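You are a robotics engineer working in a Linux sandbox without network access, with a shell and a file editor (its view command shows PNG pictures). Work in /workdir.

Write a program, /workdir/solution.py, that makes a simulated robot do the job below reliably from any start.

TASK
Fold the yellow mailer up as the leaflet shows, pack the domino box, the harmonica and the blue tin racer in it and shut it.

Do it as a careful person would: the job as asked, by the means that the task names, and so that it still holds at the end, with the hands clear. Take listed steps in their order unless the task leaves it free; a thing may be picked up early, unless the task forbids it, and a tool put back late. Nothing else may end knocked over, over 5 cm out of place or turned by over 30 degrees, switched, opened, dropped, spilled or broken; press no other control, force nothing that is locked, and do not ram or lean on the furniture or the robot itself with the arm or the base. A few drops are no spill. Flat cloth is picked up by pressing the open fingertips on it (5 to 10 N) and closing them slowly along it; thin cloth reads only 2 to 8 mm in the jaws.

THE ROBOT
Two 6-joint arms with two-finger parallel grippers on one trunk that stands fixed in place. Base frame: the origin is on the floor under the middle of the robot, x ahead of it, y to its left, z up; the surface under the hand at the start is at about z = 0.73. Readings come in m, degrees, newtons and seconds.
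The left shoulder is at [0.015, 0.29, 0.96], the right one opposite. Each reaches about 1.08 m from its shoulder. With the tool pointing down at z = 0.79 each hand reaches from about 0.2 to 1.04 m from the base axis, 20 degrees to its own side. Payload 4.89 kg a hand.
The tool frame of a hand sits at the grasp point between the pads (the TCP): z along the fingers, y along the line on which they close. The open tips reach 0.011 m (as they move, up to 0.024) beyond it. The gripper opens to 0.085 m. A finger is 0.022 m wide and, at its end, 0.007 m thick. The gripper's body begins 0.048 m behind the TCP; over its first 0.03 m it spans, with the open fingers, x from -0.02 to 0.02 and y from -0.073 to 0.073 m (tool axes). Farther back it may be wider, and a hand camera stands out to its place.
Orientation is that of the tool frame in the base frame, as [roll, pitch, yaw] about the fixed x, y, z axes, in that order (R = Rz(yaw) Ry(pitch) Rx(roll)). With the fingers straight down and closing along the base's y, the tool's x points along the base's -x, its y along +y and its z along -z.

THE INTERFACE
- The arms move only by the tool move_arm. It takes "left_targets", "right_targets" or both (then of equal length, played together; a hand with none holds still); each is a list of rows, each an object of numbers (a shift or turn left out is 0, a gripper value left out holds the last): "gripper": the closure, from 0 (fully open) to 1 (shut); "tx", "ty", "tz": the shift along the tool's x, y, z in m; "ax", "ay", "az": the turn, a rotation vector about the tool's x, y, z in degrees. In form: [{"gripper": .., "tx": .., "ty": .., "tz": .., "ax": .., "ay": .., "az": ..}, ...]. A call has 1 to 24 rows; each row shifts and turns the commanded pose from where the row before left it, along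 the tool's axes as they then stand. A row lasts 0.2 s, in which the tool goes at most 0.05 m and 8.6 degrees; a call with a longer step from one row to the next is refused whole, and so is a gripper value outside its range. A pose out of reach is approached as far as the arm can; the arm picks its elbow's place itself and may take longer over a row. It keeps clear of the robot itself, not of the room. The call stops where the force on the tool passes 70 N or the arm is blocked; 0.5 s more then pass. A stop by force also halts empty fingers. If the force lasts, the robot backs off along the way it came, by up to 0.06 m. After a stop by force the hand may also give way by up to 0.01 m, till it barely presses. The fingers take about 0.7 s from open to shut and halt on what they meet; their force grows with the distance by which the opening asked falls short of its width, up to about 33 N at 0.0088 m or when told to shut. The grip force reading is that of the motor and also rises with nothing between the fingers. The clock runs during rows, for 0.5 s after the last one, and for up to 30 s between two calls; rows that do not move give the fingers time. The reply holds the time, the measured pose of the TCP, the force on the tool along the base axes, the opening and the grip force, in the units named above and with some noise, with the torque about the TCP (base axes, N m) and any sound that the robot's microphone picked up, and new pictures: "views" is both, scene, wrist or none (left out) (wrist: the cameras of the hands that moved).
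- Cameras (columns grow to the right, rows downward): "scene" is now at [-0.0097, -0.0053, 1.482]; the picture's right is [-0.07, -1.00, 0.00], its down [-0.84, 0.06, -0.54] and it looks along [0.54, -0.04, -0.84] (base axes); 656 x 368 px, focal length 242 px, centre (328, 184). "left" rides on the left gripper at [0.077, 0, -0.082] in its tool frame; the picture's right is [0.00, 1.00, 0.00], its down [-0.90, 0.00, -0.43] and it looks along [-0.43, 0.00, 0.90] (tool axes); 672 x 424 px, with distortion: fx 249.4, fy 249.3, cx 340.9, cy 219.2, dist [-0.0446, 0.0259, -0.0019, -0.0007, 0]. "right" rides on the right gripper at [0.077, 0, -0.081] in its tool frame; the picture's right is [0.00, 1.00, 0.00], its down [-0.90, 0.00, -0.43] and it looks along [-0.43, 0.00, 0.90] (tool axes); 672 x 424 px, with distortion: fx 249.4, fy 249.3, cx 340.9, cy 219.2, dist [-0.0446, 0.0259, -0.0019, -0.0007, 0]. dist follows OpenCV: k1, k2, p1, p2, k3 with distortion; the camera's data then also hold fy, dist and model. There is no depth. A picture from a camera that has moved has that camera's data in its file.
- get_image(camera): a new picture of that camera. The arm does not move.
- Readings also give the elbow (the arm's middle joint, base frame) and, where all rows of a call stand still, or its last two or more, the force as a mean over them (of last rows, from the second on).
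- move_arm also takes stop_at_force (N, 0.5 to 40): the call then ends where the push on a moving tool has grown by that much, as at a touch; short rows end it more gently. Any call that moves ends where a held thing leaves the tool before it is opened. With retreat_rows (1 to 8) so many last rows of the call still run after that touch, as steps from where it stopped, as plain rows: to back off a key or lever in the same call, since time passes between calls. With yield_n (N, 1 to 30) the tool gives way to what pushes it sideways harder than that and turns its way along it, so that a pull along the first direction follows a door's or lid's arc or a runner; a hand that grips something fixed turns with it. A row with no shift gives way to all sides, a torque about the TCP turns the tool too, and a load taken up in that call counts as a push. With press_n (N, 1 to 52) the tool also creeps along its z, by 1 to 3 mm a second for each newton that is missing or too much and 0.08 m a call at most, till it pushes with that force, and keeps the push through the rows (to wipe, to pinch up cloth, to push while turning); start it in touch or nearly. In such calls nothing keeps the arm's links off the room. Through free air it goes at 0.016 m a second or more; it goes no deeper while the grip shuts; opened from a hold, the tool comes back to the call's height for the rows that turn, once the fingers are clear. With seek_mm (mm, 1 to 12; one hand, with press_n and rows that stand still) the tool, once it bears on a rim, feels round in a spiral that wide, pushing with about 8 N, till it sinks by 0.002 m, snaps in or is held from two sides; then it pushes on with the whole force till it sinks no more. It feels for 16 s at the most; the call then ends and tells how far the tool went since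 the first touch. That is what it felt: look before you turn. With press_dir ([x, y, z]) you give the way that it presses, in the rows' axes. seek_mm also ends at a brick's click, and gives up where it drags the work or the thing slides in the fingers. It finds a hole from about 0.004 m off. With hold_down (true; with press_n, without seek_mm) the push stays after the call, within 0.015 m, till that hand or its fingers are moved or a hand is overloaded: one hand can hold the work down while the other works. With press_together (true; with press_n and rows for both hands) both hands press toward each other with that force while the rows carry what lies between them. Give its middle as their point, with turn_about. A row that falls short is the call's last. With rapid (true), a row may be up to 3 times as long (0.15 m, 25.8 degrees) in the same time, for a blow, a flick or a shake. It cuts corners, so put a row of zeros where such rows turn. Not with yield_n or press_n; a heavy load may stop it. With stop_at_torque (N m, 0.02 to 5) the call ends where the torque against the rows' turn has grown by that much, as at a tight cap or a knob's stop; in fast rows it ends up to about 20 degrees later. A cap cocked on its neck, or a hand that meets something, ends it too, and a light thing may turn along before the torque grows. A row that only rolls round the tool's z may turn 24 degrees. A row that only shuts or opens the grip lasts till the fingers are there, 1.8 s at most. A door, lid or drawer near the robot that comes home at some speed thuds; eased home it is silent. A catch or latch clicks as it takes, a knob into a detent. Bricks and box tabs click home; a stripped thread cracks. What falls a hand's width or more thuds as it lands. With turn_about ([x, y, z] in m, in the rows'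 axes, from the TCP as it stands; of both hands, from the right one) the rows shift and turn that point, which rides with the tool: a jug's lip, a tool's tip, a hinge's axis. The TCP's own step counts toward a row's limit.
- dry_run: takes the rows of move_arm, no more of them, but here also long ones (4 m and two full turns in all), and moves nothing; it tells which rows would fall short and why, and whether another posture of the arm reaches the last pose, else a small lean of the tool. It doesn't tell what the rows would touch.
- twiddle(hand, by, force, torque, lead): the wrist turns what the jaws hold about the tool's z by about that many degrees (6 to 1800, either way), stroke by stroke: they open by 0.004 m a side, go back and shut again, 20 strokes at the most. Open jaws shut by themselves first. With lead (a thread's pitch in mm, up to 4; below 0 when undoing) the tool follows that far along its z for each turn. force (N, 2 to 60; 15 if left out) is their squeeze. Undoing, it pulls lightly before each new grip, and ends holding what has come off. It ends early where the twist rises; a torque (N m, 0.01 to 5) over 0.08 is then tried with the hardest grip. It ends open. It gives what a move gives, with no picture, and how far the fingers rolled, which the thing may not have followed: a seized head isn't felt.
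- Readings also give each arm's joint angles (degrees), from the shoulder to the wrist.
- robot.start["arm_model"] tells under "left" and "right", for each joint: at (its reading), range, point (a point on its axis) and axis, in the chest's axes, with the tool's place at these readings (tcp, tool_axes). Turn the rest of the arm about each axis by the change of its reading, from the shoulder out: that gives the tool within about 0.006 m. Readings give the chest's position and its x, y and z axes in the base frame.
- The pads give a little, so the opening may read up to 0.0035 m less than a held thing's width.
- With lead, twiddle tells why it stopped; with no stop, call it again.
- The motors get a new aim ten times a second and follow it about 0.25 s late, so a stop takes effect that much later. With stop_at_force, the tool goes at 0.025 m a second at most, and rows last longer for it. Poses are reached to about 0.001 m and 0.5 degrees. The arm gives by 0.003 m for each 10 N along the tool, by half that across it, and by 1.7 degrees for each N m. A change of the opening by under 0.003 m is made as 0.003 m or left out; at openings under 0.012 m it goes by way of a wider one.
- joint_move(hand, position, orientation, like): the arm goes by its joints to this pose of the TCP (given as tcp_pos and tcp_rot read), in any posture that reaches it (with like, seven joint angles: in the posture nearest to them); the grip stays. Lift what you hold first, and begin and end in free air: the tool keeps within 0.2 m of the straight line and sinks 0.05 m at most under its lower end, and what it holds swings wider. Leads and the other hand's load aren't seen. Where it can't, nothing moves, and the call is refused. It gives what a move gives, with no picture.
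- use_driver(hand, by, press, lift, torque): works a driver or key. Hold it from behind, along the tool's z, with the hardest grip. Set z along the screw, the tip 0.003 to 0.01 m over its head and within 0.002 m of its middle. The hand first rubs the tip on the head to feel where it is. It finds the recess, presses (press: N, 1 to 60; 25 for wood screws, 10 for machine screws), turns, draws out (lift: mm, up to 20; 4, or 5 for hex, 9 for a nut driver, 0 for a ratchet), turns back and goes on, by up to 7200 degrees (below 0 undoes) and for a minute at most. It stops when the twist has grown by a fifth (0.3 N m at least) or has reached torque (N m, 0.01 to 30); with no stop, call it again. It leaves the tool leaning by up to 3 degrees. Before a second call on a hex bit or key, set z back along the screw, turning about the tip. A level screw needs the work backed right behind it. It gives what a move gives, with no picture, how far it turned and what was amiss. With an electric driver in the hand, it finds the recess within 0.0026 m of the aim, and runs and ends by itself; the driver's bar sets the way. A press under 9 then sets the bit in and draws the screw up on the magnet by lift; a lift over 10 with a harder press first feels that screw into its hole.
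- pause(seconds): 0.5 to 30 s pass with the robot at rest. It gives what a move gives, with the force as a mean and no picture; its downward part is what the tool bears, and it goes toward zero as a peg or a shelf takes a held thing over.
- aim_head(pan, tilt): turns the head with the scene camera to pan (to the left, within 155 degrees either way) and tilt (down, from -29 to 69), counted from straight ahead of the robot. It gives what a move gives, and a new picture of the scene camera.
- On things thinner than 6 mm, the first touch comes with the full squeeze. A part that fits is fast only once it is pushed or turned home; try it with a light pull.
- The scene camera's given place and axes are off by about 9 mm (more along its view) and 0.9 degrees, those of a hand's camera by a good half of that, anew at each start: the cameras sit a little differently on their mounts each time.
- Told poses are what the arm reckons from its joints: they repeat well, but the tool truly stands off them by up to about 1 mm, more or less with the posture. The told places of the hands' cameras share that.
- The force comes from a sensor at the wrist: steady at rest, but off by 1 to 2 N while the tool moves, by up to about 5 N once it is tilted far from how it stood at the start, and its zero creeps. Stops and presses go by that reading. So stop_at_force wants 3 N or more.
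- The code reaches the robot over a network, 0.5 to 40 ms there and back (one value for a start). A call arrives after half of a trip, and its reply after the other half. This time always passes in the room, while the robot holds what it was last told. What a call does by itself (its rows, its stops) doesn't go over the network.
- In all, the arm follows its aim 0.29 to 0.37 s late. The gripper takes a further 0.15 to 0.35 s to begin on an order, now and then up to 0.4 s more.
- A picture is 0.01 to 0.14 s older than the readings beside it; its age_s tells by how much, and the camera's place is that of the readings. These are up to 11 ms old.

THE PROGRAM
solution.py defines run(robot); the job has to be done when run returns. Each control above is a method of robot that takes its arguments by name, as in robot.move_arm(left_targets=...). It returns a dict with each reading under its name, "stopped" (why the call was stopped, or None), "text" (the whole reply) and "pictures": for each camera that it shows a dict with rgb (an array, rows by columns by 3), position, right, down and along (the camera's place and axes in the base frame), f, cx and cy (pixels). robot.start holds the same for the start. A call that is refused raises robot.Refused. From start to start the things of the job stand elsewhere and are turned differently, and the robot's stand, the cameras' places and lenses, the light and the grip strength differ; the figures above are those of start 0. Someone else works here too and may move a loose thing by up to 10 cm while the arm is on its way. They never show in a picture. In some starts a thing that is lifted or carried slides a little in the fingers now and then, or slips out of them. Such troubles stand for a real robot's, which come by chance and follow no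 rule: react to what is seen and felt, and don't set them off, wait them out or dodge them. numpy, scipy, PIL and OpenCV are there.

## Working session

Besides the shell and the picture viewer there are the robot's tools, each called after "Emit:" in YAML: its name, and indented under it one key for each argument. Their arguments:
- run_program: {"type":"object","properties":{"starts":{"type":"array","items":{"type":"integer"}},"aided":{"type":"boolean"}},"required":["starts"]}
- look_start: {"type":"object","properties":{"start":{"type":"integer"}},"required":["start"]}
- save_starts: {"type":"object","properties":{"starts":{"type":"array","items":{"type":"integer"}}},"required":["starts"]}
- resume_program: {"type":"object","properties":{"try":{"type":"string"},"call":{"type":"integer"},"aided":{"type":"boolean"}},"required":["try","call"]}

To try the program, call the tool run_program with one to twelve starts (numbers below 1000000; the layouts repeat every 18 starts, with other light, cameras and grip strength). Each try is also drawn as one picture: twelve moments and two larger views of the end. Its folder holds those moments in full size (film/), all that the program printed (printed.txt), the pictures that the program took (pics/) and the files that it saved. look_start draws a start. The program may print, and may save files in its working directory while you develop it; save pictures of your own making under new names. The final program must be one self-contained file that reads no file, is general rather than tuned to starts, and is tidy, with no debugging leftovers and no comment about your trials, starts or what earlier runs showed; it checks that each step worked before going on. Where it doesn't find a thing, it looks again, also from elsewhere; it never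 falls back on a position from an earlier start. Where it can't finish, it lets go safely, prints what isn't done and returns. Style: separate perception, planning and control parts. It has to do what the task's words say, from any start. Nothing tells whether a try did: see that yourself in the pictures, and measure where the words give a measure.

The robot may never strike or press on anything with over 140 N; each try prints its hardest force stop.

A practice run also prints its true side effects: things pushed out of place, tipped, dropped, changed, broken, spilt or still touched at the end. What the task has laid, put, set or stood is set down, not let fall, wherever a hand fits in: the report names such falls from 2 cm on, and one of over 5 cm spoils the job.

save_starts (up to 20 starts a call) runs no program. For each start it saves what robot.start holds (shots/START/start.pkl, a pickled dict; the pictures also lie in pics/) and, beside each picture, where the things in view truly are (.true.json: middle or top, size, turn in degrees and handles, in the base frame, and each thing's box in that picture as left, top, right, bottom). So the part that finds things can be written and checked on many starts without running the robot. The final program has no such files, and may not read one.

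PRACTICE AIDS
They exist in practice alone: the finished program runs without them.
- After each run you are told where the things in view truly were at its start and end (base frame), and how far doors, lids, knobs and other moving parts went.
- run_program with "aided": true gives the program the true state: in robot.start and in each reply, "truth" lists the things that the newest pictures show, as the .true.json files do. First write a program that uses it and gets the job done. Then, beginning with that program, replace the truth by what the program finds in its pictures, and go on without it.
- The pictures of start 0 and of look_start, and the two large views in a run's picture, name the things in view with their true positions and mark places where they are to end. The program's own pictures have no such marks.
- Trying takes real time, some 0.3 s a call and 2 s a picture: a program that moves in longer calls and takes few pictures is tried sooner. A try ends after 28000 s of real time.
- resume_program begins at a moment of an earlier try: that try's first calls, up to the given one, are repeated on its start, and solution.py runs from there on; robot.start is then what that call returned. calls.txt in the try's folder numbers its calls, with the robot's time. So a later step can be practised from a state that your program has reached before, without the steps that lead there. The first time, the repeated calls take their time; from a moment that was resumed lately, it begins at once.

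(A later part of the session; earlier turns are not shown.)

```bash
cd /workdir; cat src/e_control.py src/f_moves.py
```

```text
# ---------------------------------------------------------------- control: the hands

STIFFNESS = 2.9


class Rig:
    """The robot, its last readings, the poses last asked of its hands, and the mailer's frame."""

    def __init__(self, robot):
        self.robot, self.reply, self.frame, self.clicks = robot, robot.start, Frame(450, 0, -90), 0
        self.aims = {name: self.measured(name) for name in HANDS.values()}
        self.tares = {name: np.zeros(3) for name in HANDS.values()}

    def pair(self, side):
        """The hand on a side, and the other one, both moved as if that side were the right."""
        return Hand(self, side, side), Hand(self, -side, side)

    def measured(self, name):
        R = Rotation.from_euler('xyz', self.reply[name + '_tcp_rot'], degrees=True).as_matrix()
        return 1000 * np.array(self.reply[name + '_tcp_pos']) + R[:, 2] * TIP, R

    def force(self, name):
        return np.array(self.reply[name + '_contact_force']) - self.tares[name]

    def cut(self, name, stops, step, angle):
        """Cuts the way through stops, each (point, orientation, opening or None), into short steps."""
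        (p, R), steps = self.aims[name], []
        for new_p, new_R, opening in stops:
            twist = turn_between(R, new_R)
            count = max(1, int(np.ceil(max(np.linalg.norm(new_p - p) / step, np.linalg.norm(twist) / angle) - 1e-6)))
            steps += [(p + (new_p - p) * k / count, R @ turn(twist, k / count), opening) for k in range(1, count + 1)]
            p, R = new_p, new_R
        return steps

    def play(self, name, steps, **options):
        """Plays steps in one call. Tells why it was stopped, if it was."""
        (p, R), rows = self.aims[name], []
        for new_p, new_R, opening in steps:
            shift = R.T @ (new_p - new_R[:, 2] * TIP - p + R[:, 2] * TIP) / 1000
            rows.append(dict(zip(('tx', 'ty', 'tz', 'ax', 'ay', 'az'), map(float, (*shift, *turn_between(R, new_R))))))
            if opening is not None:
                rows[-1]['gripper'] = float(np.clip(1 - opening / 85, 0, 1))
            p, R = new_p, new_R
        try:
            self.reply = self.robot.move_arm(**{name + '_targets': rows}, **options)
        except self.robot.Refused as refusal:
            raise Failed(f'a move was refused: {refusal}')
        self.aims[name] = p, R
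        self.clicks += self.reply['text'].count('click')
        if self.reply['stopped']:
            self.aims = {hand: self.measured(hand) for hand in self.aims}
        return self.reply['stopped']

    def follow(self, name, stops, step=44.0, angle=8.5, carrying=False, **options):
        """Moves a hand through stops of the base frame. Tells whether a touch that was asked for ended the move."""
        steps, other = self.cut(name, stops, step, angle), next(hand for hand in self.aims if hand != name)
        resting = self.aims[other]
        while steps:
            stopped = self.play(name, steps[:24], **options)
            if stopped and 'left the tool' in stopped:
                if carrying:
                    raise Failed('it slipped from the fingers')
                self.follow(other, [(*resting, None)], step=5)
                row = re.search(r'row (\d+)', stopped)
                steps = self.cut(name, steps[int(row.group(1)) - 1 if row else 0:], step, angle)
                continue
            if stopped and 'stop_at_force' in options:
                return True
            if stopped:
                raise Failed(f'the {name} hand was stopped: {stopped}')
            steps = steps[24:]
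            if self.lags(name):
                self.play(name, [(*self.aims[name], None)] * 2)
            if self.lags(name):
                self.aims[name] = self.measured(name)
                raise OutOfReach(f'the {name} hand fell short')
        return False

    def lags(self, name):
        (p, R), (aim, aim_R), load = self.measured(name), self.aims[name], np.linalg.norm(self.force(name))
        return np.linalg.norm(p - aim) > 9 + load / 1.5 or np.linalg.norm(turn_between(R, aim_R)) > 4 + load / 8

    def wait(self, seconds):
        self.reply = self.robot.pause(seconds=seconds)


class Hand:
    """The left (-1) or right (1) hand, moved in the mailer's frame (side 1) or in its mirror image (side -1)."""

    def __init__(self, rig, arm, side):
        self.rig, self.arm, self.name = rig, arm, HANDS[arm]
        self.mirror, self.flip = vec(side, 1, 1), vec(1, side, 1)

    def to_base(self, p, R, opening=None):
        frame = self.rig.frame
        return frame.to_base(p * self.mirror), frame.axes @ (self.mirror[:, None] * R * self.flip), opening

    def from_base(self, p, R):
        frame = self.rig.frame
        return frame.from_base(p) * self.mirror, self.mirror[:, None] * (frame.axes.T @ R) * self.flip

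    def pose(self):
        return self.from_base(*self.rig.measured(self.name))

    def aim(self):
        return self.from_base(*self.rig.aims[self.name])

    def force(self):
        return self.rig.force(self.name) @ self.rig.frame.axes * self.mirror

    def opening(self):
        return 1000 * self.rig.reply[self.name + '_gripper_width']

    def shoulder(self):
        return self.from_base(SHOULDER * (1, -self.arm, 1), UPRIGHT)[0]

    def reaches(self, pose, margin=0.0):
        return in_reach(self.arm, *self.to_base(*pose)[:2], margin)

    def go(self, *stops, **options):
        return self.rig.follow(self.name, [self.to_base(*stop) for stop in stops], **options)

    def grip(self, opening):
        self.go((*self.aim(), opening), self.aim(), self.aim())

    def swing(self, p, R, opening=None):
        """Stops on a straight line to a pose, along which the wrist rolls the way that keeps it from its stop."""
        def split(point, axes):
            axis = np.cross(-W, axes[:, 2])
            tilt = axis / max(np.linalg.norm(axis), 1e-9) * np.degrees(np.arccos(np.clip(-axes[2, 2], -1, 1)))
            home = back + wrap(bearing(self.shoulder() - point + WRIST * axes[:, 2]) - back)
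            return np.r_[point, tilt, home + wrap(bearing(turn(tilt, -1) @ axes[:, 0]) - home)]

        back = bearing(self.shoulder() - p)
        a, b = split(*self.aim()), split(np.asarray(p, float), R)
        count = int(max(np.linalg.norm(b[:3] - a[:3]) / 43, np.linalg.norm(b[3:] - a[3:]) / 8.2)) + 1
        return [(x[:3], turn(x[3:6], 1) @ lean(0, 0, x[6]), opening) for x in np.linspace(a, b, count + 1)[1:]]

    def fly(self, p, R, opening=None, then=()):
        self.arrive(*self.swing(p, R, opening), *then)

    def arrive(self, *stops, **options):
        """Moves through free air, and at the end takes the readings as the hand's aim and as its zero of force."""
        self.go(*stops, stops[-1], stops[-1], stops[-1], **options)
        self.rig.aims[self.name] = self.rig.measured(self.name)
        self.rig.tares[self.name] = np.array(self.rig.reply[self.name + '_contact_force'])

    def feel(self, *stops, force=12, **options):
        """Moves through what should be free air, and stops at a touch."""
        if self.go(*stops, step=5, stop_at_force=force, **options):
            raise Failed(f'the {self.name} hand met something on its way')

    def wait(self, seconds):
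        self.rig.wait(seconds)


# ---------------------------------------------------------------- control: the moves

def hold(hand, pose, push=(0, 0), force=40):
    """Presses the shut tip on the card, with a push along the table."""
    (p, R), wanted = pose, vec(-push[0], -push[1], force)
    hand.fly(*backed(pose, 110), 0)
    hand.feel((p + W * 6, R))
    aim = p - wanted / STIFFNESS
    hand.go((p, R), (aim, R), step=4)
    for _ in range(3):
        missing = wanted - hand.force()
        if np.linalg.norm(missing) < 4:
            break
        aim = aim - np.clip(missing / 3.3, -6, 6)
        hand.go((aim, R), step=4)
    if hand.force()[2] < force / 2 or abs(hand.pose()[0][2] - p[2]) > 7:
        raise Failed('the holding hand did not find the card where it should be')


def unhold(hand):
    pose = hand.pose()[0] + W * 6, hand.aim()[1]
    hand.go(shifted(pose, -W * 6), pose, backed(pose, 110))


def withdraw(hand):
    """Lets go of whatever the hand has or presses, and takes it up out of the way."""
    hand.go(hand.pose(), step=5)
    if hand.opening() > 1:
        hand.grip(min(hand.opening() + 16, 85))
    p, R = backed(hand.aim(), 45)
    if hand.aim()[0][2] < 170:
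        hand.go((p, R), (vec(p[0], p[1], max(p[2], 160)), R), step=20)


def bear(hand, aim, R, force):
    """Goes to an aim that lies under what the hand touches, and on till it bears down with the force."""
    for _ in range(4):
        hand.go((aim, R), step=2.5)
        missing = force - hand.force()[2]
        if missing < 3:
            break
        aim = aim - W * min(missing / 2.6, 6)


def insist(hand, p, R):
    """Leans on, against the arm's give, till the tip really is at a point."""
    for _ in range(3):
        error = p - hand.pose()[0]
        if np.linalg.norm(error) < 1 or np.linalg.norm(hand.force()) > 30:
            break
        hand.go((hand.aim()[0] + error, R), step=3)


def pinch(hand):
    hand.grip(0)
    if not 1.2 < hand.opening() < 7:
        raise Failed('the fingers shut without card between them')


def pry(hand, flap):
    """Presses the side of the tip on a flat flap's edge and takes the edge up by friction."""
    beside = prying(flap, depth=-6)
    hand.fly(*shifted(beside, W * 90), 0, then=[shifted(beside, W * 4)])
    for force in flap.force + vec(0, 3, 5, 7):
        depth = (force - 5) / STIFFNESS
        hand.go(beside, prying(flap, depth=-2), prying(flap, depth=depth), step=3)
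        for _ in range(5):
            missing = force - hand.force() @ flap.out
            if abs(missing) < 2:
                break
            depth += np.clip(missing / 3.2, -3, 4)
            hand.go(prying(flap, depth=depth), step=3)
        hand.go(*[prying(flap, angle, depth) for angle in (3, 6, 9, 12, 16, 20, 25)])
        if hand.force() @ flap.out > 6:
            break
        hand.go(shifted(beside, W * 30), shifted(beside, W * 4))
    else:
        raise Failed('a flap would not lift')
    hand.go(*[prying(flap, angle, depth) for angle in np.linspace(30, flap.top, 8)])
    pose = hand.pose()[0], flap.tool
    hand.go(pose, shifted(pose, flap.out * 2 + W * 12))


def scoop(hand, crease, out, length, R):
    """Stands a flap that slopes up on end between the open fingers, and pinches it."""
    def around(angle, opening):
        return (crease + out * (length * cosd(angle) + CARD / 2 - opening / 2)
                + W * (length * sind(angle) - 26 - shortening(opening)), R, opening)

    p = crease + out * (length - 24)
    hand.fly(p + W * (length + 22), R, 60, then=[(p + W * 10, R)])
    hand.go(*[around(angle, 60) for angle in (42, 54, 65, 75)], step=20)
    hand.go(around(80, 45), around(85, 30), around(88, 15), (crease + W * (length - 25), R, 0), step=10)
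    pinch(hand)


def push_front(hand, angle):
    """Folds the front wall, which slopes up, over to an angle, so that it springs back to upright."""
    hand.fly(vec(30, -150, 75), UPRIGHT, 0, then=[(vec(30, -150, 20), UPRIGHT)])
    hand.go((vec(30, -125, 22), UPRIGHT), (vec(30, -100, 37), UPRIGHT), step=25)
    hand.go(*map(behind_front, np.linspace(70, angle + 2.5, 9)), step=14)
    insist(hand, *behind_front(angle))
    hand.wait(8)
    hand.go(*map(behind_front, (140, 122, 105, 87, 70)), (vec(30, -110, 50), UPRIGHT), (vec(60, -110, 130), UPRIGHT), step=25)


def swing_lid(hand):
    """Swings the lid and the back wall up by the pinched tuck flap, and lets go."""
    hand.go(*map(swinging_lid, (8, 16, 26, 38, 52, 66, 80, 95, 110, 125, 138)), step=27)
    hand.wait(3)
    hand.go(*map(swinging_lid, (125, 110, 95, 80)), step=30)
    hand.grip(60)
    hand.go(shifted(swinging_lid(80), W * 60), (vec(200, 110, 280), swinging_lid(80)[1], 0))


def push_back(hand, angle):
    """Folds the back wall over to an angle from under the lid, so that it springs back to upright."""
    hand.fly(*BESIDE_LID, 0, then=[UNDER_LID])
    try:
        hand.go(shifted(UNDER_LID, vec(-25, -40, 0)), behind_back(75), step=14)
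        hand.go(*map(behind_back, np.linspace(90, angle + 1, 8)), step=7)
        insist(hand, *behind_back(angle))
        hand.wait(8)
        hand.go(*map(behind_back, (140, 122, 105, 87, 75)), step=25)
    finally:
        hand.go(UNDER_LID, BESIDE_LID, shifted(BESIDE_LID, vec(10, -90, 90)), step=30)


def push_ear(hand, end):
    """Folds an ear over so far that it springs back to square."""
    R = behind_ear(end, 0)[1]
    hand.fly(*beside_ear(end), 0, then=[(vec(140, 120 * end, 13), R)])
    hand.go(behind_ear(end, -25, 50), behind_ear(end, -12, 46), *[behind_ear(end, a) for a in range(0, 156, 11)], step=14)
    hand.wait(6)
    hand.go(*[behind_ear(end, a) for a in (135, 115, 95, 75)], (vec(150, 10 * end, 25), R), (vec(200, 0, 70), R))


def raise_side(hand):
    """Stands the outer wall up by the pinched inner one, and lets go."""
    def carried(angle):
        return vec(103.2 + 72 * cosd(angle), 0, 31 + 72 * sind(angle)), UPRIGHT

    hand.go(*map(carried, np.linspace(15, 76, 6)), step=16)
    bear(hand, *carried(88), 0)
    top = hand.aim()
    hand.go((*shifted(top, U * 20), 62), shifted(top, U * 25), shifted(top, U * 25), shifted(top, vec(50, 0, 50)))


def roll_side(hand):
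    """Rolls the inner wall, which stands up, over and down between the fingers."""
    hand.fly(*over_wall(212, 145), then=[over_wall(212, 80)])
    hand.go(behind_inner(45, 67), behind_inner(60, 84), behind_inner(74, 103), step=14)
    hand.go(behind_inner(82, 122), behind_inner(84, 140), behind_inner(84, 160), over_wall(66, 74, 58), step=9)
    hand.go(over_wall(66, 60, 52), over_wall(69, 48, 44), over_wall(76, 38, 33), over_wall(85, 32, 22), step=4)


def gather_side(hand, outer, inner):
    """Takes a wall that has sprung half open between the fingers again."""
    u, w = along_inner(outer, inner)
    hand.fly(*over_wall(u + 16, w + 70, 85), then=[over_wall(u + 12, w + 12, 85)])
    hand.go(over_wall(98, 50, 85), over_wall(92, 50, 55), over_wall(85, 52, 38), over_wall(76, 45, 36),
            over_wall(76, 38, 33), over_wall(85, 32, 22), step=4)


def lock_side(hand):
    """Squeezes the rolled wall and presses on it with the palm till its tabs click into the floor's slots."""
    (p, R), clicks = ON_WALL, hand.rig.clicks
    hand.go((p - U * 2, R, 17), step=5, angle=5)
    for opening in (5, 0, 5):
        hand.go((p, R), step=3)
        hand.grip(opening)
        p = vec(hand.pose()[0][0], *p[1:])
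        bear(hand, p + vec(0, -3.5, -20), R, 56)
        hand.go((hand.pose()[0], R), step=4)
        hand.grip(15)
        if hand.rig.clicks > clicks:
            bear(hand, p + vec(0, -3.5, -20), R, 50)
            break
    pose = hand.pose()[0] + W * 4, R
    hand.go(pose, step=4)
    hand.grip(50)
    hand.go(shifted(pose, W * 100))


def fold_wing(hand, lid, start, angle):
    """Pinches a wing and folds it over to an angle, so that it springs back to square."""
    def at(wing):
        return on_wing(np.interp(wing, (start, 150), (lid, max(lid, 65))), wing)

    hand.fly(*backed(at(start), 65), 85)
    hand.go(at(start), step=20)
    pinch(hand)
    hand.go(*map(at, np.linspace(start, angle, 19)[1:]))
    hand.wait(8)
    hand.go(*map(at, np.linspace(angle, 90, 10)[1:]))
    hand.grip(50)
    hand.go(backed(at(90), 70))


def fold_tuck(hand, lid, start):
    """Pinches the tuck flap and breaks its crease in."""
    def at(flap):
        return on_tuck(np.interp(flap, (start, 104), (lid, 40)), flap)

    hand.fly(*backed(at(start), 60), 80)
    hand.go(at(start), step=20)
    pinch(hand)
    hand.go(*map(at, np.linspace(start, 104, 12)[1:]))
    hand.wait(3)
    hand.go(*map(at, np.linspace(104, 60, 7)[1:]))
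    hand.grip(50)
    hand.go(backed(at(60), 65))


def shut_lid(hand, lid):
    """Brings the lid over with one finger and bends the tuck flap in with the other."""
    hand.fly(*shifted(behind_lid(lid), OVER_TUCK), then=[behind_lid(lid)])
    hand.go(*[astride(on_lid(a, np.interp(a, (60, 110), (8, 27))), -40, 85) for a in np.linspace(lid, 118, 12)], step=16)
    hand.go(*[astride(on_lid(118, 27), -40, opening) for opening in (75, 62, 50, 50, 50)])
    hand.go(*[on_corner(*state) for state in ((122, 62, 30), (128, 72, 31), (134, 84, 32), (140, 96, 33),
                                              (146, 110, 34), (152, 111, 34), (158, 110, 34))], step=4, angle=3)
    hand.go(*[astride(on_lid(158, 48), 20, opening) for opening in (60, 72, 85, 85)])


def press_lid(hand):
    for angle in (164, 170, 176, 182):
        hand.go(astride(on_lid(angle, 42), np.interp(angle, (158, 182), (20, 10)), 85), step=4, angle=4)
        if hand.force()[2] > 14:
            break
    hand.wait(5)
    pose = hand.aim()
    hand.go(shifted(pose, W * 20), step=7)
    hand.go(shifted(pose, W * 110))


def tow(hand, flat, du, dv, dyaw):
    """Slides the mailer: flat, under the pressing finger tips, and else by its pinched front wall."""
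    p, R = TOW_FLAT if flat else TOW_WALL
    hand.fly(p + W * 90, R, 85 if flat else 40, then=[(p + W * 8, R)])
    if flat:
        bear(hand, p - W * 7, R, 25)
    else:
        hand.go((p, R))
        pinch(hand)
    p = hand.aim()[0]
    hand.go(*[(turn(W, dyaw * k) @ p + vec(du, dv, 0) * k, turn(W, dyaw * k) @ R) for k in np.linspace(0, 1, 9)[1:]],
            step=10, angle=4)
    if not flat:
        hand.grip(40)
    hand.go(shifted(hand.aim(), W * 100))


def travel(hand, p, R, opening=None, **options):
    """Goes from over the box to over the table, or back, round the lid; the last of the way is straight."""
    start = hand.aim()[0]
    outside = [q for q in (start, p) if abs(q[0]) > 190]
    if len(outside) == 1:
        gate = vec(GATE[0] * np.sign(outside[0][0]), GATE[1], max(GATE[2], min(start[2], p[2])))
        hand.go(*hand.swing(gate, R, opening), **options)
    hand.go(*hand.swing(p, R, opening), **options)


def pick(hand, pose, opening):
    """Lowers the open jaws round a thing, grips it and lifts it."""
    hand.arrive((*backed(pose, 70), opening))
    if hand.go(pose, step=5, stop_at_force=6):
        if np.linalg.norm(hand.pose()[0] - pose[0]) > 10:
            raise Failed('a finger came down on something')
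        hand.go(backed(hand.pose(), 3))
    hand.grip(0)
    if hand.opening() < 12:
        raise Failed('the fingers shut on nothing')
    hand.go(backed(pose, 20), backed(pose, 95), step=20, carrying=True)


def lower(hand, pose):
    """Lowers what the hand holds till it touches. Tells how far short of a pose that was."""
    hand.go(backed(pose, -10), step=5, stop_at_force=4, carrying=True)
    return (pose[0] - hand.pose()[0]) @ pose[1][:, 2]


def stow(hand, pose):
    """Sets what the hand holds down in the box. Where it lands on a rim, it tries a little further on or back."""
    for shift in (0, 7, -7, 14, -14, 22, -22):
        target = shifted(pose, V * shift)
        hand.arrive(backed(target, 90), step=20, carrying=True)
        short = lower(hand, target)
        if short < 48:
            break
        hand.go(backed(target, 90), step=20, carrying=True)
    else:
        raise Failed('it does not go into the box')
    if short > 6:
        hand.go(target, step=3, stop_at_force=10, carrying=True)
    let_go(hand)


def let_go(hand):
    hand.grip(min(hand.opening() + 8, 85))
    hand.go(backed(hand.aim(), 25), backed(hand.aim(), 110), step=20)
```

```bash
cd /workdir; cat src/g_job.py src/y_dev.py src/z_run.py
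```

```text
# ---------------------------------------------------------------- the job

def sweep(crease, likeliest, low, high):
    return [{crease: angle} for angle in (likeliest, *range(low, high + 1, 12))]


def wall_states(side, *triples):
    return [dict(zip((('outer', side), ('top', side), ('inner', side)), triple)) for triple in triples]


LOOSE_WALLS = (40, 1, 30), (0, 0, 0), (0, 0, 34), (20, 0, 32), (45, 5, 48), (48, 12, 72), (52, 37, 78), (52, 52, 74), (70, 60, 80)


class Job:
    """Each step acts, and is followed by a check that tells from new pictures whether it is done."""

    def __init__(self, robot):
        self.rig, self.eyes, self.room = Rig(robot), Eyes(robot), None
        self.angles, self.sightings, self.margin, self.attempt = {}, {}, 0, 0

    def steps(self):
        def sided(text, act, check, sides):
            return [(text.format(HANDS[side]), partial(act, side), partial(check, side)) for side in sides]

        return [('finding the blank', self.survey, lambda: self.room is not None),
                ('the front wall', self.front, self.front_is_up),
                ('lifting the lid', self.swing, self.lid_is_lifted),
                ('the back wall', self.back, self.back_is_up),
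                *sided('the {} ears', self.ears, self.ears_are_in, (1, -1)),
                *sided('the {} side wall', self.wall, self.wall_is_locked, (-1, 1)),
                *[(f'packing the {thing.name}', partial(self.pack, thing), partial(self.is_packed, thing)) for thing in THINGS],
                *sided('the {} wing', self.wing, self.wing_is_in, (1, -1)),
                ('the tuck flap', self.tuck, self.tuck_is_in),
                ('shutting the lid', self.shut, self.is_shut)]

    def run(self):
        steps = self.steps()
        for number, (text, act, check) in enumerate(steps):
            if not self.carry_out(text, act, check):
                print('Not done:', ', '.join(step[0] for step in steps[number:]))
                return
        print('The mailer is folded, packed and shut.')

    def carry_out(self, text, act, check):
        self.margin = 0
        for self.attempt in range(6):
            self.guarded(text, act)
            if self.guarded(text, check):
                return True
        return False

    def guarded(self, text, action):
        """Runs an action. If it fails, both hands let go and back off."""
        try:
            return action()
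        except Failed as failure:
            print(f'{text}: {failure}')
            self.margin += 12 * isinstance(failure, OutOfReach)
            for hand in sorted(self.rig.pair(1), key=Hand.opening, reverse=True):
                with suppress(Failed):
                    withdraw(hand)

    # ------------------------------------------------------------ looking and getting ready

    def park(self):
        for arm in HANDS:
            hand = self.rig.pair(arm)[0]
            if np.linalg.norm(hand.aim()[0] - PARK[0]) > 10:
                hand.fly(*PARK, 0)

    def overview(self, pan=0, tilt=55):
        """A picture of the table with both arms out of the way."""
        for arm in HANDS:
            hand = self.rig.pair(arm)[0]
            hand.fly(*hand.from_base(vec(470, -480 * arm, 980), lean(0, 0, 180)), 0)
        self.rig.robot.aim_head(pan=pan, tilt=tilt)
        return self.eyes.look('scene')[0]

    def survey(self):
        """Finds the blank and what stands round it, and how the cameras sit."""
        for mount in self.eyes.mounts.values():
            mount[:] = 0
        views = [self.overview(*((0, 55), (15, 48), (-15, 48))[self.attempt % 3])]
        frame = find_blank(views[0])
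        if frame is None:
            raise Failed('it is not to be seen')
        self.rig.frame = frame
        self.park()
        views += self.eyes.look('left', 'right')
        self.rig.frame = fit(views, search(views[1:], frame, Shape({}), 44, 6), {}, cameras=MOUNT_ERRORS)[0]
        for arm in HANDS:
            self.rig.pair(arm)[0].fly(vec(150, 110, 190), lean(0, 0, 35))
        views += self.eyes.look('left', 'right')
        self.rig.frame = fit(views, self.rig.frame, {}, cameras=MOUNT_ERRORS)[0]
        self.park()
        first, last = (recognise(scene, self.rig.frame, {}, [{}], ())[0] for scene in (views[:1], self.eyes.look('scene')))
        if first.gap(last) > 6 or misfit(views, self.rig.frame, {})[0] > ASTRAY:
            raise Failed('the pictures of it do not agree')
        self.room = Room(views[0], self.rig.frame)
        self.sight_things(views[0])

    def sight_things(self, view):
        """Notes where a picture from the head shows the things; they are looked for near each other first."""
        def on_mat(places):
            return self.room.at(self.room.support, places) > 0

        centre = vec(560, 0, TABLE + BOARD)
        for thing in THINGS[::-1]:
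            place = find_thing(view, thing, centre, 200, on_mat) or find_thing(view, thing, vec(560, 0, centre[2]), 480, on_mat)
            if place:
                self.sightings[thing.name], centre = place, place.origin

    def inspect(self, states=({},), creases=()):
        """Looks at the mailer with both hands off it."""
        self.park()
        self.rig.frame, self.angles = recognise(self.eyes.look(), self.rig.frame, self.angles, states, creases)

    def glance(self, camera):
        """Looks at the mailer from the head and from an idle hand. Tells how far it has moved."""
        old = self.rig.frame
        self.rig.frame, _ = recognise(self.eyes.look('scene', camera), old, self.angles, [{}], ())
        return old.gap(self.rig.frame)

    def settle(self, name):
        """Slides the mailer, if need be, to where a stage can be worked. Returns the working and the holding hand."""
        stages = list(STAGES.values())[list(STAGES).index(name):]
        for _ in range(4):
            places = Places(self.rig.frame, self.room)
            side = places.side_for(stages[0], self.margin)
            move = None if side else places.best(stages, self.margin)
            if move is None:
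                break
            flat = self.angles.get('front', 0) < 60
            arm = easier_arm(TOW_FLAT if flat else TOW_WALL, self.rig.frame, self.rig.frame.moved(*move))
            worker, other = self.rig.pair(arm)
            self.park()
            other.fly(*ASIDE)
            tow(worker, flat, *move * (arm, 1, arm))
            self.rig.frame = self.rig.frame.moved(*move)
            self.inspect()
        side = side or Places(self.rig.frame, self.room).side_for(stages[0], 0)
        if not side:
            raise Failed('there is no place within reach to work on the mailer')
        return self.rig.pair(side)

    def hold_down(self, holder, pose, push=(0, 0), force=40):
        """Holds the mailer, and makes sure that it still lies where it was seen."""
        hold(holder, pose, push, force)
        if self.glance(HANDS[-holder.arm]) > 10:
            raise Failed('the mailer has been moved')

    def angle(self, crease):
        return self.angles.get(crease, 0)

    def lid_angle(self):
        return self.angle('back') + self.angle('lid')

    # ------------------------------------------------------------ folding the box

    def front(self):
        worker, holder = self.settle('front')
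        self.hold_down(holder, HOLD_BEHIND, (0, -12), 45)
        if self.angle('front') < 28:
            pry(worker, FRONT_FLAP)
        push_front(worker, 154.5 + 3 * (self.angle('front') > 70))
        self.angles.update({('ear', side, -1): -35 for side in HANDS})
        unhold(holder)

    def front_is_up(self):
        self.inspect(sweep('front', 90, 0, 120), ['front'])
        return self.angle('front') > 80

    def swing(self):
        worker, holder = self.settle('swing')
        self.hold_down(holder, HOLD_LID, (0, 12), 45)
        if self.angle('flap') < 28:
            pry(worker, TUCK_FLAP)
        scoop(worker, TUCK_FLAP.crease, V, 58, lean(0, 0, 0))
        unhold(holder)
        hold(holder, HOLD_SIDE, force=45)
        swing_lid(worker)
        unhold(holder)

    def lid_is_lifted(self):
        states = [{'back': back, 'lid': 0, 'flap': flap} for back in (71, 0, 12, 24, 36, 48, 60) for flap in (5, 42)]
        self.inspect(states, ['back', 'lid', 'flap'])
        return self.angle('back') > 55

    def back(self):
        worker, holder = self.settle('back')
        self.hold_down(holder, HOLD_UNDER_LID, (0, 6), 45)
        push_back(worker, 159 + 2 * (self.angle('lid') < -25))
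        self.angles.update({('ear', side, 1): -40 for side in HANDS})
        unhold(holder)

    def back_is_up(self):
        self.inspect([{'back': back, 'lid': lid} for back in (88, 71) for lid in (-42, -20, 0)], ['back', 'lid', 'flap'])
        return self.angle('back') > 79

    def ears(self, side):
        worker, holder = self.settle(('ears', side))
        self.hold_down(holder, HOLD_FLOOR)
        for end in (-1, 1):
            if self.angle(('ear', side, end)) < 80:
                push_ear(worker, end)
        unhold(holder)

    def ears_are_in(self, side):
        self.inspect([{('ear', side, -1): front, ('ear', side, 1): back} for front in (90, 25, -35) for back in (90, 25, -40)],
                     ['front', 'back'])
        return min(self.angle(('ear', side, end)) for end in (-1, 1)) > 80

    def wall(self, side):
        worker, holder = self.settle(('wall', side))
        self.hold_down(holder, HOLD_FLOOR, (7, 0))
        outer, top, inner = (self.angle((part, side)) for part in ('outer', 'top', 'inner'))
        if outer < 30:
            if inner < 25:
                pry(worker, SIDE_FLAP)
            scoop(worker, vec(175.3, 0, 0), U, 64, UPRIGHT)
            raise_side(worker)
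        if outer + top + inner < 120:
            roll_side(worker)
        else:
            gather_side(worker, outer, outer + top + inner)
        lock_side(worker)
        unhold(holder)

    def wall_is_locked(self, side):
        locked, *loose = wall_states(side, (90, 90, 90), *LOOSE_WALLS)
        self.inspect([locked, *loose], ['front', 'back', ('outer', side), ('top', side)])
        if self.angle(('outer', side)) < 82:
            return False
        self.angles.update(locked)
        return True

    # ------------------------------------------------------------ packing

    def hand_for(self, place):
        """A hand that reaches a thing, and the bearing of its camera there."""
        p, along = self.rig.frame.from_base(place.origin), place.yaw - self.rig.frame.yaw
        for hand in (Hand(self.rig, 1, 1), Hand(self.rig, -1, 1)):
            home = -90 if abs(p[0]) < 200 else bearing(hand.shoulder() - p)
            direction = home + wrap(along - home, 180)
            if hand.reaches((p, lean(0, 0, direction))) and hand.reaches((p + W * 150, lean(0, 0, direction))):
                return hand, p, direction
        raise Failed('it lies out of reach')

    def find_in_box(self, thing):
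        hand, frame = self.rig.pair(1)[0], self.rig.frame
        travel(hand, *OVER_BOX, 60)
        hand.wait(0.5)
        view = self.eyes.look(hand.name)[0]
        place = find_thing(view, thing._replace(metal=False), frame.to_base(W * (MAT + CARD)), 90,
                           lambda places: (abs(frame.from_base(places)[..., :2]) < (84, 50)).all(-1))
        return place_by_end(view, thing, place, -frame.axes[:, 1]) if place and thing.metal else place

    def find_on_table(self, thing, guess, height, radius):
        hand, p, direction = self.hand_for(guess)
        travel(hand, p + W * height, lean(0, 0, direction), min(thing.width + 26, 85))
        hand.wait(0.5)
        view = self.eyes.look(hand.name)[0]
        place = find_thing(view, thing, guess.origin, radius, lambda places: ~in_box(self.rig.frame.from_base(places)))
        return place and ground(view, thing, place)

    def find(self, thing):
        """Looks for a thing where it was last, then in the box, and then all over the table."""
        def near_sighting():
            guess = self.sightings.get(thing.name)
            if guess and not in_box(self.rig.frame.from_base(guess.origin)):
                return self.find_on_table(thing, guess, 170, 140)

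        place = near_sighting() or self.find_in_box(thing)
        if not place:
            self.sight_things(self.overview())
            self.rig.pair(1)[1].fly(*ASIDE)
            place = near_sighting()
        if not place:
            raise Failed('it is not to be seen')
        return place

    def pack(self, thing):
        self.settle('pack')[1].fly(*ASIDE)
        place = self.find(thing)
        inside = in_box(self.rig.frame.from_base(place.origin))
        for _ in range(0 if inside else 4):
            self.sightings[thing.name] = guess = place
            place = self.find_on_table(thing, guess, 75, 40) or self.find(thing)
            if np.linalg.norm(place.origin - guess.origin) < 9:
                break
        self.sightings[thing.name] = place
        hand, p, direction = self.hand_for(place)
        pose = gripping(p, direction, thing.grip)
        travel(hand, *backed(pose, 90 if inside else 70))
        try:
            pick(hand, pose, min(thing.width + (14 if inside else 26), 85))
            self.carry(hand, thing, pose)
        finally:
            x, y, _ = self.rig.measured(hand.name)[0]
            self.sightings[thing.name] = Frame(x, y, place.yaw, TABLE + BOARD)

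    def carry(self, hand, thing, origin):
        """Takes a thing that a hand holds into the box, or else back to where it came from."""
        origin = hand.to_base(*origin)[:2]
        try:
            travel(hand, *backed(stowing(thing), 90), carrying=True)
            self.glance(HANDS[-hand.arm])
            stow(hand, stowing(thing))
        except Failed:
            if hand.opening() > 12:
                travel(hand, *backed(hand.from_base(*origin), 90), carrying=True)
                lower(hand, hand.from_base(*origin))
                let_go(hand)
            raise

    def is_packed(self, thing):
        last = self.sightings.get(thing.name)
        place = last and np.linalg.norm(last.origin - self.rig.frame.origin) < 200 and self.find_in_box(thing)
        return place and is_stowed(thing, self.rig.frame.from_base(corners(thing, place)))

    # ------------------------------------------------------------ shutting

    def wing(self, side):
        self.inspect(creases=['lid'])
        worker, holder = self.settle(('wing', side))
        self.hold_down(holder, HOLD_RIM, (4, 0), 28)
        fold_wing(worker, self.lid_angle(), max(self.angle(('wing', side)), 28), 149 + 4 * (self.angle(('wing', side)) > 60))
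        unhold(holder)

    def wing_is_in(self, side):
        self.inspect(sweep(('wing', side), 87, 0, 108), [('wing', side), 'lid'])
        return self.angle(('wing', side)) > 76

    def tuck(self):
        worker, holder = self.settle('lid')
        self.hold_down(holder, HOLD_RIM, (4, 0), 28)
        fold_tuck(worker, self.lid_angle(), max(self.angle('flap'), 28))
        unhold(holder)

    def tuck_is_in(self):
        self.inspect([{'flap': flap, 'lid': lid} for flap in (57, 30, 5) for lid in (-44, -34)], ['flap', 'lid'])
        return self.angle('flap') > 44

    def shut(self):
        worker, holder = self.settle('lid')
        self.hold_down(holder, HOLD_RIM, (4, 0), 28)
        if self.lid_angle() < 150:
            shut_lid(worker, self.lid_angle())
        else:
            worker.fly(*astride(on_lid(158, 48) + W * 50, 20, 85))
        press_lid(worker)
        unhold(holder)

    def is_shut(self):
        shut = {'lid': 90, 'flap': 90, ('wing', -1): 90, ('wing', 1): 90}
        self.inspect([shut, *[{**shut, 'lid': lid} for lid in (83, 76, 69)], *[{'lid': lid, 'flap': 60} for lid in range(-48, 85, 6)]])
        return self.angle('lid') == 90


np.set_printoptions(precision=1,suppress=True,linewidth=200)
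import inspect,pickle,time,zlib
def _things(r):
    t=r.get('truth',[]); return t['things'] if isinstance(t,dict) else t
def _key(n):
    w=n[14:].split(); s={'left':-1,'right':1}.get(w[0]); n=' '.join(w[1:] if s else w)
    return {'front wall':'front','back wall':'back','lid':'lid','tuck flap':'flap','front ear':('ear',s,-1),'back ear':('ear',s,1),'outer wall':('outer',s),'wall top':('top',s),'inner wall':('inner',s),'lid wing':('wing',s)}[n]
def _ab(k): return k if isinstance(k,str) else k[0][:3]+''.join('-+'[x>0] for x in k[1:])
class D:
    log=open('log.txt','w'); T={}; ang={}; calls=0; rig=None; looks=[]; job=None; pics=[]
def note(*a): print(*a,file=D.log,flush=True)
class Spy:
    def __init__(s,r): s.r=r; s.start=r.start; s.Refused=r.Refused
    def __getattr__(s,n):
        def f(**k):
            r=getattr(s.r,n)(**k); D.calls+=1
            ex=[l for l in r.get('text','').split('\n') if l.strip() and not re.match(r'(clock|left_|right_|chest |head pan|truth|stops so far|left joints allow|right joints allow)',l)]
            if ex and n!='get_image': note('   >>',n,' | '.join(ex).replace('; the commanded pose is now the measured one','')[:150])
            for x in _things(r):
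                D.T[x['name']]=x
                if 'now' in x: D.ang[_key(x['name'])]=x['now']
            return r
        return f
def tab(h):
    a=np.cumsum([D.ang.get((k,h.arm),0) for k in('outer','top','inner')]); L=vec(65,7.1,66.3)
    return 'tab %.1f,%.1f'%(103.2+L@cosd(a),.95+L@sind(a))
D.tabs=('roll_side','bear','gather_side','lock_side')
_go=Hand.go
def go(s,*a,**k):
    tag=[f.function for f in inspect.stack(0)[1:5] if f.function not in('go','fly','grip','arrive')][0]; old=dict(D.ang)
    try: return _go(s,*a,**k)
    finally:
        (p,R),(c,C)=s.pose(),s.aim(); r=s.rig.reply
        note(f"#{D.calls} {tag[:10]:10s} {r['clock']:.0f} {s.name[0]}",p,'e',p-c,'%.1f'%np.linalg.norm(turn_between(R,C)),'F',s.force().round(0),'w%.1f/%.0f'%(s.opening(),r[s.name+'_gripper_force']),tab(s) if tag in D.tabs else '',(r['stopped'] or '')[:70],' '.join(f'{_ab(k)}={v:.0f}' for k,v in D.ang.items() if abs(v-old.get(k,0))>1.5))
Hand.go=go
def true_frame():
    m=D.T.get('yellow mailer')
    return m and Frame(*(1000*np.array(m['centre'][:2])),m['yaw'])
_look=Eyes.look
def look(s,*c):
    v=_look(s,*c); D.pics=[dict(camera=x.camera,rgb=np.uint8(x.rgb),position=x.position/1000,right=x.axes[0],down=x.axes[1],along=x.axes[2],f=x.focal[0],fy=x.focal[1],cx=x.centre[0],cy=x.centre[1],dist=x.distortion) for x in v]
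    j=D.job; f=j.rig.frame; t=true_frame()
    pickle.dump(dict(pics=D.pics,tag=[x.function for x in inspect.stack(0)[1:5]],mounts={k:m.copy() for k,m in s.mounts.items()},frame=(*f.origin[:2],f.yaw),angles=dict(j.angles),true=t and (*t.origin[:2],t.yaw),true_angles=dict(D.ang),things=dict(D.T)),open(f'look{D.calls:03d}.pkl','wb'))
    return v
Eyes.look=look
def state(j):
    f=j.rig.frame; pickle.dump(dict(frame=(*f.origin[:2],f.yaw),angles=j.angles,mounts=j.eyes.mounts,room=j.room and {k:np.uint8(np.clip(v,0,120)) if v.ndim==2 else v for k,v in j.room.__dict__.items()},sight={k:(*v.origin[:2],v.yaw,v.origin[2]) for k,v in j.sightings.items()}),open(f'state{D.calls:03d}.pkl','wb'))
_recognise=recognise
def recognise(views,frame,angles,states,creases):
    t0=time.process_time(); f,a=_recognise(views,frame,angles,states,creases); t=true_frame(); m=misfit(views,f,a); st=[x.function for x in inspect.stack(0)[1:4]]
    note(f"{'==' if st[0]=='inspect' else '=-'} #{D.calls} {st[1]} at {f.origin[0]:.0f},{f.origin[1]:.0f},{f.yaw:.0f} moved {f.gap(frame):.1f}",*(('err',f.from_base(t.origin)[:2],'%.1f'%(t.yaw-f.yaw)) if t else ()),'bare %.0f cpu %.1f'%(m[0],time.process_time()-t0),' '.join(f"{_ab(k)}={v:.0f}/{D.ang.get(k,np.nan):.0f}" for k,v in a.items() if st[0]=='inspect' and (angles.get(k)!=v or abs(v-D.ang.get(k,v))>8)))
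    return f,a
_find=find_thing
def find_thing(view,thing,centre,radius,allowed=None):
    P=_find(view,thing,centre,radius,allowed); x=D.T.get({'racer':'blue tin racer'}.get(thing.name,thing.name))
    note(f'=- #{D.calls} see {thing.name[:5]} {view.camera} r{radius}',*(('none',) if P is None else (D.job.rig.frame.from_base(P.origin),'%.0f s%.2f'%(wrap(P.yaw-D.job.rig.frame.yaw,180),spot(view,thing,P.origin,1,1,[P.yaw])[1]),*(('err',Frame(*1000*np.array(x['centre'][:2]),x['yaw']).from_base(P.origin)[:2]) if x else ()))))
    return P
_guarded=Job.guarded
def guarded(s,text,action):
    def a():
        try: return action()
        except Failed as e: note(f'FAILED #{D.calls}',text,e); raise
    return _guarded(s,text,a)
Job.guarded=guarded
_carry=Job.carry_out
def carry_out(s,text,*a):
    D.step+=1
    if not D.first<=D.step<=D.last: return True
    state(s); note(f'== step {D.step} {text} #{D.calls}'); return _carry(s,text,*a)
Job.carry_out=carry_out
def dev(first=0,last=99,resume=None,then=None):
    def run(robot):
        j=D.job=Job(Spy(robot)); D.step,D.first,D.last=-1,first,last
        if resume:
            s=pickle.loads(zlib.decompress(bytes.fromhex(resume[1]))); D.calls=resume[0]; j.rig.frame=Frame(*s['frame']); j.angles=s['angles']; j.eyes.mounts=s['mounts']; j.sightings={k:Frame(*v) for k,v in s.get('sight',{}).items()}
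            j.room=Room.__new__(Room); j.room.__dict__={k:np.float32(v) for k,v in s['room'].items()}
        j.run()
        if then: then(j)
    return run


def run(robot):
    Job(robot).run()
```

```bash
cd /workdir; cat tmp/off.py tmp/ed.py tmp/arms.py tmp/audit.py
```

```text
import sys,pickle,json,time,glob,os; sys.path.insert(0,'/workdir')
from solution import *
def lv(path,mounts):
    path=path[:-4] if path.endswith('.png') else path
    d=json.load(open(path+'.json')); d['rgb']=cv2.imread(path+'.png')[:,:,::-1]; c=path.split('_')[-1]
    return View(c,d,mounts[c])
def zm(): return {c:np.zeros(6) for c in ('scene','left','right')}
def ortho(v,frame,ur,vr,s,w):
    Uu,Vv=np.meshgrid(np.arange(ur[0],ur[1],1/s),np.arange(vr[1],vr[0],-1/s))
    px=v.project(frame.to_base(np.stack([Uu,Vv,Uu*0+w],-1))).astype(np.float32)
    return cv2.remap(v.rgb,px,None,cv2.INTER_CUBIC)
def draw(v,frame,angles,s=1):
    im=cv2.resize(np.uint8(v.rgb[:,:,::-1]),None,fx=s,fy=s,interpolation=cv2.INTER_CUBIC); sh=Shape(angles)
    n,f,px,nr=v.silhouette(frame,sh); o=v.edges(px,nr,3)
    for p,e in zip(px,o): cv2.circle(im,tuple(np.int32((p+.5)*s)),1,(0,0,255) if not abs(e)<1.5 else (255,0,0),-1)
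    return im
def looks(path):
    d=pickle.load(open(path,'rb')); return d,[View(p['camera'],p,d['mounts'][p['camera']]) for p in d['pics']]
def truth(i):
    d={}
    for f in glob.glob(f'/workdir/shots/{i}/pics/*.true.json'):
        t=json.load(open(f)); t=t['things'] if isinstance(t,dict) else t
        d.update({x['name']:x for x in t})
    return d
def sub(path,*pairs):
    path='/workdir/src/'+path; s=open(path).read()
    for a,b in pairs:
        assert s.count(a)==1,(path,a,s.count(a)); s=s.replace(a,b)
    open(path,'w').write(s)
def cut(path,a,b,new):
    path='/workdir/src/'+path; s=open(path).read(); assert s.count(a)==1,(a,s.count(a)); i=s.index(a); k=s.index(b,i) if b else len(s)
    open(path,'w').write(s[:i]+new+s[k:])
import sys; sys.path.insert(0,'/workdir')
import glob,inspect
src=''.join(open(f).read() for f in sorted(glob.glob('/workdir/src/[a-x]_*.py'))); exec(src)
np.set_printoptions(precision=1,suppress=True,linewidth=200)
NAMES=['upper','elbow','fore','w1','w2','w3','grip','fing','cam']; RAD=np.array([55,58,42,42,42,42,42,14,25])
def body(arm,P,T):
    m=vec(1,-arm,1); x,z=T[...,0]*m,T[...,2]*m; P=P*m; C=P-266*z; w=C-SHOULDER; away=np.hypot(w[...,0],w[...,1])
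    h=np.arctan2(w[...,1],w[...,0])+np.arcsin(np.minimum(133/away,1)); a=np.stack([np.sin(h),-np.cos(h),0*h],-1)
    l=np.cross(a,z); bend=np.linalg.norm(l,axis=-1); l=l/bend[...,None]; W1=C-133*a-100*l; d=W1-SHOULDER; s=np.linalg.norm(d,axis=-1,keepdims=True); e=d/s
    n=np.cross(a,e); n*=np.sign(n[...,2:3]+1e-9) ; al=(425**2-392**2+s**2)/(2*s); E=SHOULDER+e*al+n*np.sqrt(np.maximum(425**2-al**2,0)); S=SHOULDER+0*E
    seg=[(S+138*a,E+138*a),(E-10*a,E+150*a),(E+7*a,W1+7*a),(W1-15*a,W1+133*a),(W1+133*a-15*l,C),(C-15*z,C+100*z),(C+100*z,C+190*z),(C+190*z,P),(P-106*z+50*x,P-106*z+80*x)]
    return np.stack([np.stack(p,-2) for p in seg],-3)*m, s[...,0], away, bend, (x*l).sum(-1), w[...,0]
def gaps(A,B):
    t=np.linspace(0,1,7)[:,None]; pa=A[...,None,0,:]*(1-t)+A[...,None,1,:]*t   # ...,9,7,3
    b0=B[...,None,None,:,0,:]; d=B[...,None,None,:,1,:]-b0; r=pa[...,None,:]-b0
    k=np.clip((r*d).sum(-1)/(d*d).sum(-1),0,1); return np.linalg.norm(r-k[...,None]*d,axis=-1).min(-2)-RAD[:,None]-RAD
def pose(pos,rot):
    R=Rotation.from_euler('xyz',rot,degrees=True).as_matrix(); return np.array(pos)*1000+R[:,2]*24,R
class Fake(Rig):
    def __init__(s,frame):
        s.frame=frame; s.aims={}; s.rec=[]; s.reply={k+q:v for k in HANDS.values() for q,v in (('_contact_force',[0,0,0]),('_gripper_width',.003))}; s.tares={}
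        for arm in HANDS: h=s.pair(arm)[0]; s.aims[h.name]=h.to_base(*PARK)[:2]
    def measured(s,n): return s.aims[n]
    def lags(s,n): return False
    def wait(s,t): pass
    def play(s,name,steps,**o):
        f=sys._getframe(2)
        while f.f_code.co_name in('go','fly','grip','follow','bear','insist','pinch'): f=f.f_back
        for p,R,_ in steps: s.aims[name]=p,R; s.rec.append((f'{f.f_code.co_name}:{f.f_lineno}',*s.aims['left'],*s.aims['right']))
def force(h):
    l=sys._getframe(1).f_locals
    if 'flap' in l: return l['flap'].out*l['force']
    if 'wanted' in l: return l['wanted']
    return vec(0,0,50 if 'force' in l else 0)
Hand.force=force
def record(stage,side,frame):
    j=Job.__new__(Job); j.rig=Fake(frame); j.angles={'back':90,'lid':-43}; j.locate=lambda *a,**k:None; j.settle=lambda n:j.rig.pair(side)
    getattr(j,stage)() if isinstance(stage,str) else getattr(j,stage[0])(side)
    return [np.array(x) for x in zip(*j.rig.rec)]
def report(stage,side,frame):
    tags,lp,lR,rp,rR=record(stage,side,frame); L=body(-1,lp,lR); Rr=body(1,rp,rR); g=gaps(L[0],Rr[0]); i=np.unravel_index(g.argmin(),g.shape)
    out={'gap':(g[i],f'{tags[i[0]]} {NAMES[i[1]]}/{NAMES[i[2]]}')}
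    for nm,k,sg in (('minspan',1,1),('maxspan',1,-1),('away',2,1),('bend',3,1),('roll',4,-1),('x',5,1)):
        v=np.stack([L[k],Rr[k]])*sg; a,i=np.unravel_index(v.argmin(),v.shape); out[nm]=(v[a,i],f'{tags[i]} {"lr"[a]}')
    return out
if __name__=='__main__':
    A=body(-1,*pose([0.4354, 0.2226, 0.817],[179.6, 20.5, 86.2])); B=body(1,*pose([0.5162, 0.0432, 0.8811],[-154.4, 40.7, 149.1]))
    print(A[0][2],B[0][2]); g=gaps(A[0],B[0]); print(g)
    print(body(1,*pose([0.241, -0.043, 0.8327],[138.2, -9.4, 169.5]))[1:])
    for st in STAGES:
        for side in STAGES[st].sides[:1]: print(st,side,{k:(round(float(v),2),t) for k,(v,t) in report(st,side,Frame(452,103,-93)).items()})
from arms import *
import pickle,json,os,time
RAD[:]=[68,66,42,42,42,42,46,16,28]
def truth(i):
    d={}
    for f in glob.glob(f'/workdir/shots/{i}/pics/*.true.json'):
        t=json.load(open(f)); t=t['things'] if isinstance(t,dict) else t
        d.update({x['name']:x for x in t})
    return d
def layout(i):
    p=f'/workdir/tmp/lay{i}.pkl'
    if not os.path.exists(p):
        s=pickle.load(open(f'/workdir/shots/{i}/start.pkl','rb')); m={c:np.zeros(6) for c in MOUNT_ERRORS}; vs=[View(c,s['pictures'][c],m[c]) for c in m]
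        f=find_blank(vs[0]); f=fit(vs,f,{},cameras=tuple(m))[0]; room=Room(vs[0],f)
        pickle.dump(((*f.origin[:2],f.yaw),room.__dict__,{k:(*(1000*np.array(v['centre'][:2])),v['yaw']) for k,v in truth(i).items() if 'yaw' in v},[pose(s[h+'_tcp_pos'],s[h+'_tcp_rot']) for h in('left','right')]),open(p,'wb'))
    f,r,t,st=pickle.load(open(p,'rb')); room=Room.__new__(Room); room.__dict__=r; return Frame(*f),room,t,st
class Rec(Fake):
    clicks=property(lambda s:len(s.rec))
    def play(s,name,steps,**o):
        f=sys._getframe(2)
        while f.f_code.co_name in('go','fly','grip','follow','bear','insist','pinch','arrive','feel','travel'): f=f.f_back
        for p,R,_ in steps: s.aims[name]=p,R; s.rec.append((f'{f.f_code.co_name}:{f.f_lineno-f.f_code.co_firstlineno}',*s.aims['left'],*s.aims['right']))
Hand.opening=lambda s: 30 if sys._getframe(1).f_code.co_name in('pick','let_go') else 3
def force(h):
    l=sys._getframe(1).f_locals
    if 'flap' in l: return l['flap'].out*l['force']
    if 'wanted' in l: return l['wanted']
    return vec(0,0,60 if 'force' in l else 0)
Hand.force=force
Hand.pose=lambda s: (sys._getframe(1).f_locals['p'],s.aim()[1]) if sys._getframe(1).f_code.co_name=='hold' else s.aim()
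AFTER=[{},{'front':90},{'back':71},{'back':88,'lid':-43}]
def simulate(frame,room,things,start=None,verbose=True):
    j=Job.__new__(Job); j.rig=Rec(frame); j.room=room; j.angles={}; j.margin=j.attempt=0; j.sightings={}
    j.inspect=lambda *a,**k:j.park(); j.glance=lambda c:0; out=[]; bad=[]
    def on_table(thing,guess,height,radius):
        hand,p,d=j.hand_for(guess); travel(hand,p+W*height,lean(0,0,d),60); return guess
    j.find_on_table=on_table
    for th in THINGS: j.sightings[th.name]=Frame(*things[{'racer':'blue tin racer'}.get(th.name,th.name)],738)
    def survey():
        for arm in HANDS:
            h=j.rig.pair(arm)[0]
            if start: j.rig.aims[h.name]=start[arm>0]
        for arm in HANDS: h=j.rig.pair(arm)[0]; h.fly(*h.from_base(vec(470,-480*arm,980),lean(0,0,180)),0)
        j.park()
        for arm in HANDS: j.rig.pair(arm)[0].fly(vec(150,110,190),lean(0,0,35))
    for k,(text,act,_) in enumerate(j.steps()):
        j.rig.rec=[]; f0=j.rig.frame
        try: (act if k else survey)()
        except Failed as e: out.append(f'{k}:{e}'); bad.append((k,'none')); break
        if 8<=k<=10: travel(j.rig.pair(1)[0],*OVER_BOX,60)
        else: j.park()
        if k<4: j.angles.update(AFTER[k])
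        f=j.rig.frame
        if f is not f0: out.append(f'{k}>({f.origin[0]:.0f},{f.origin[1]:.0f},{f.yaw:.0f})')
        tags,lp,lR,rp,rR=[np.array(x) for x in zip(*j.rig.rec)]; L=body(-1,lp,lR); Rr=body(1,rp,rR); g=gaps(L[0],Rr[0]); i=np.unravel_index(g.argmin(),g.shape)
        if g[i]<8: bad.append((k,'gap %.0f'%g[i],tags[i[0]],NAMES[i[1]],NAMES[i[2]]))
        X=[np.minimum(B[0][:,7,1,0]-35,np.minimum(B[0][:,4,:,0].min(1)+(B[0][:,4,:,2].min(1)>1120)*99,B[0][:,8,1,0]+30)) for B in(L,Rr)]
        for nm,v,lim in (('minspan',[L[1],Rr[1]],160),('maxspan',[-L[1],-Rr[1]],-815),('away',[L[2],Rr[2]],145),('bend',[L[3],Rr[3]],.15),('roll',[-L[4],-Rr[4]],-.997),('x',X,150)):
            v=np.stack(v); a,i=np.unravel_index(v.argmin(),v.shape)
            if v[a,i]<lim: bad.append((k,'%s %.2f'%(nm,v[a,i]),tags[i],'lr'[a]))
    return out,bad
if __name__=='__main__':
    for i in [int(a) for a in sys.argv[1:]] or range(18):
        f,room,t,st=layout(i); t0=time.time(); out,bad=simulate(f,room,t,st)
        print(i,f'({f.origin[0]:.0f},{f.origin[1]:.0f},{f.yaw:.0f})',*out,'%.0fs'%(time.time()-t0))
        for b in bad: print('      !',*b)
```

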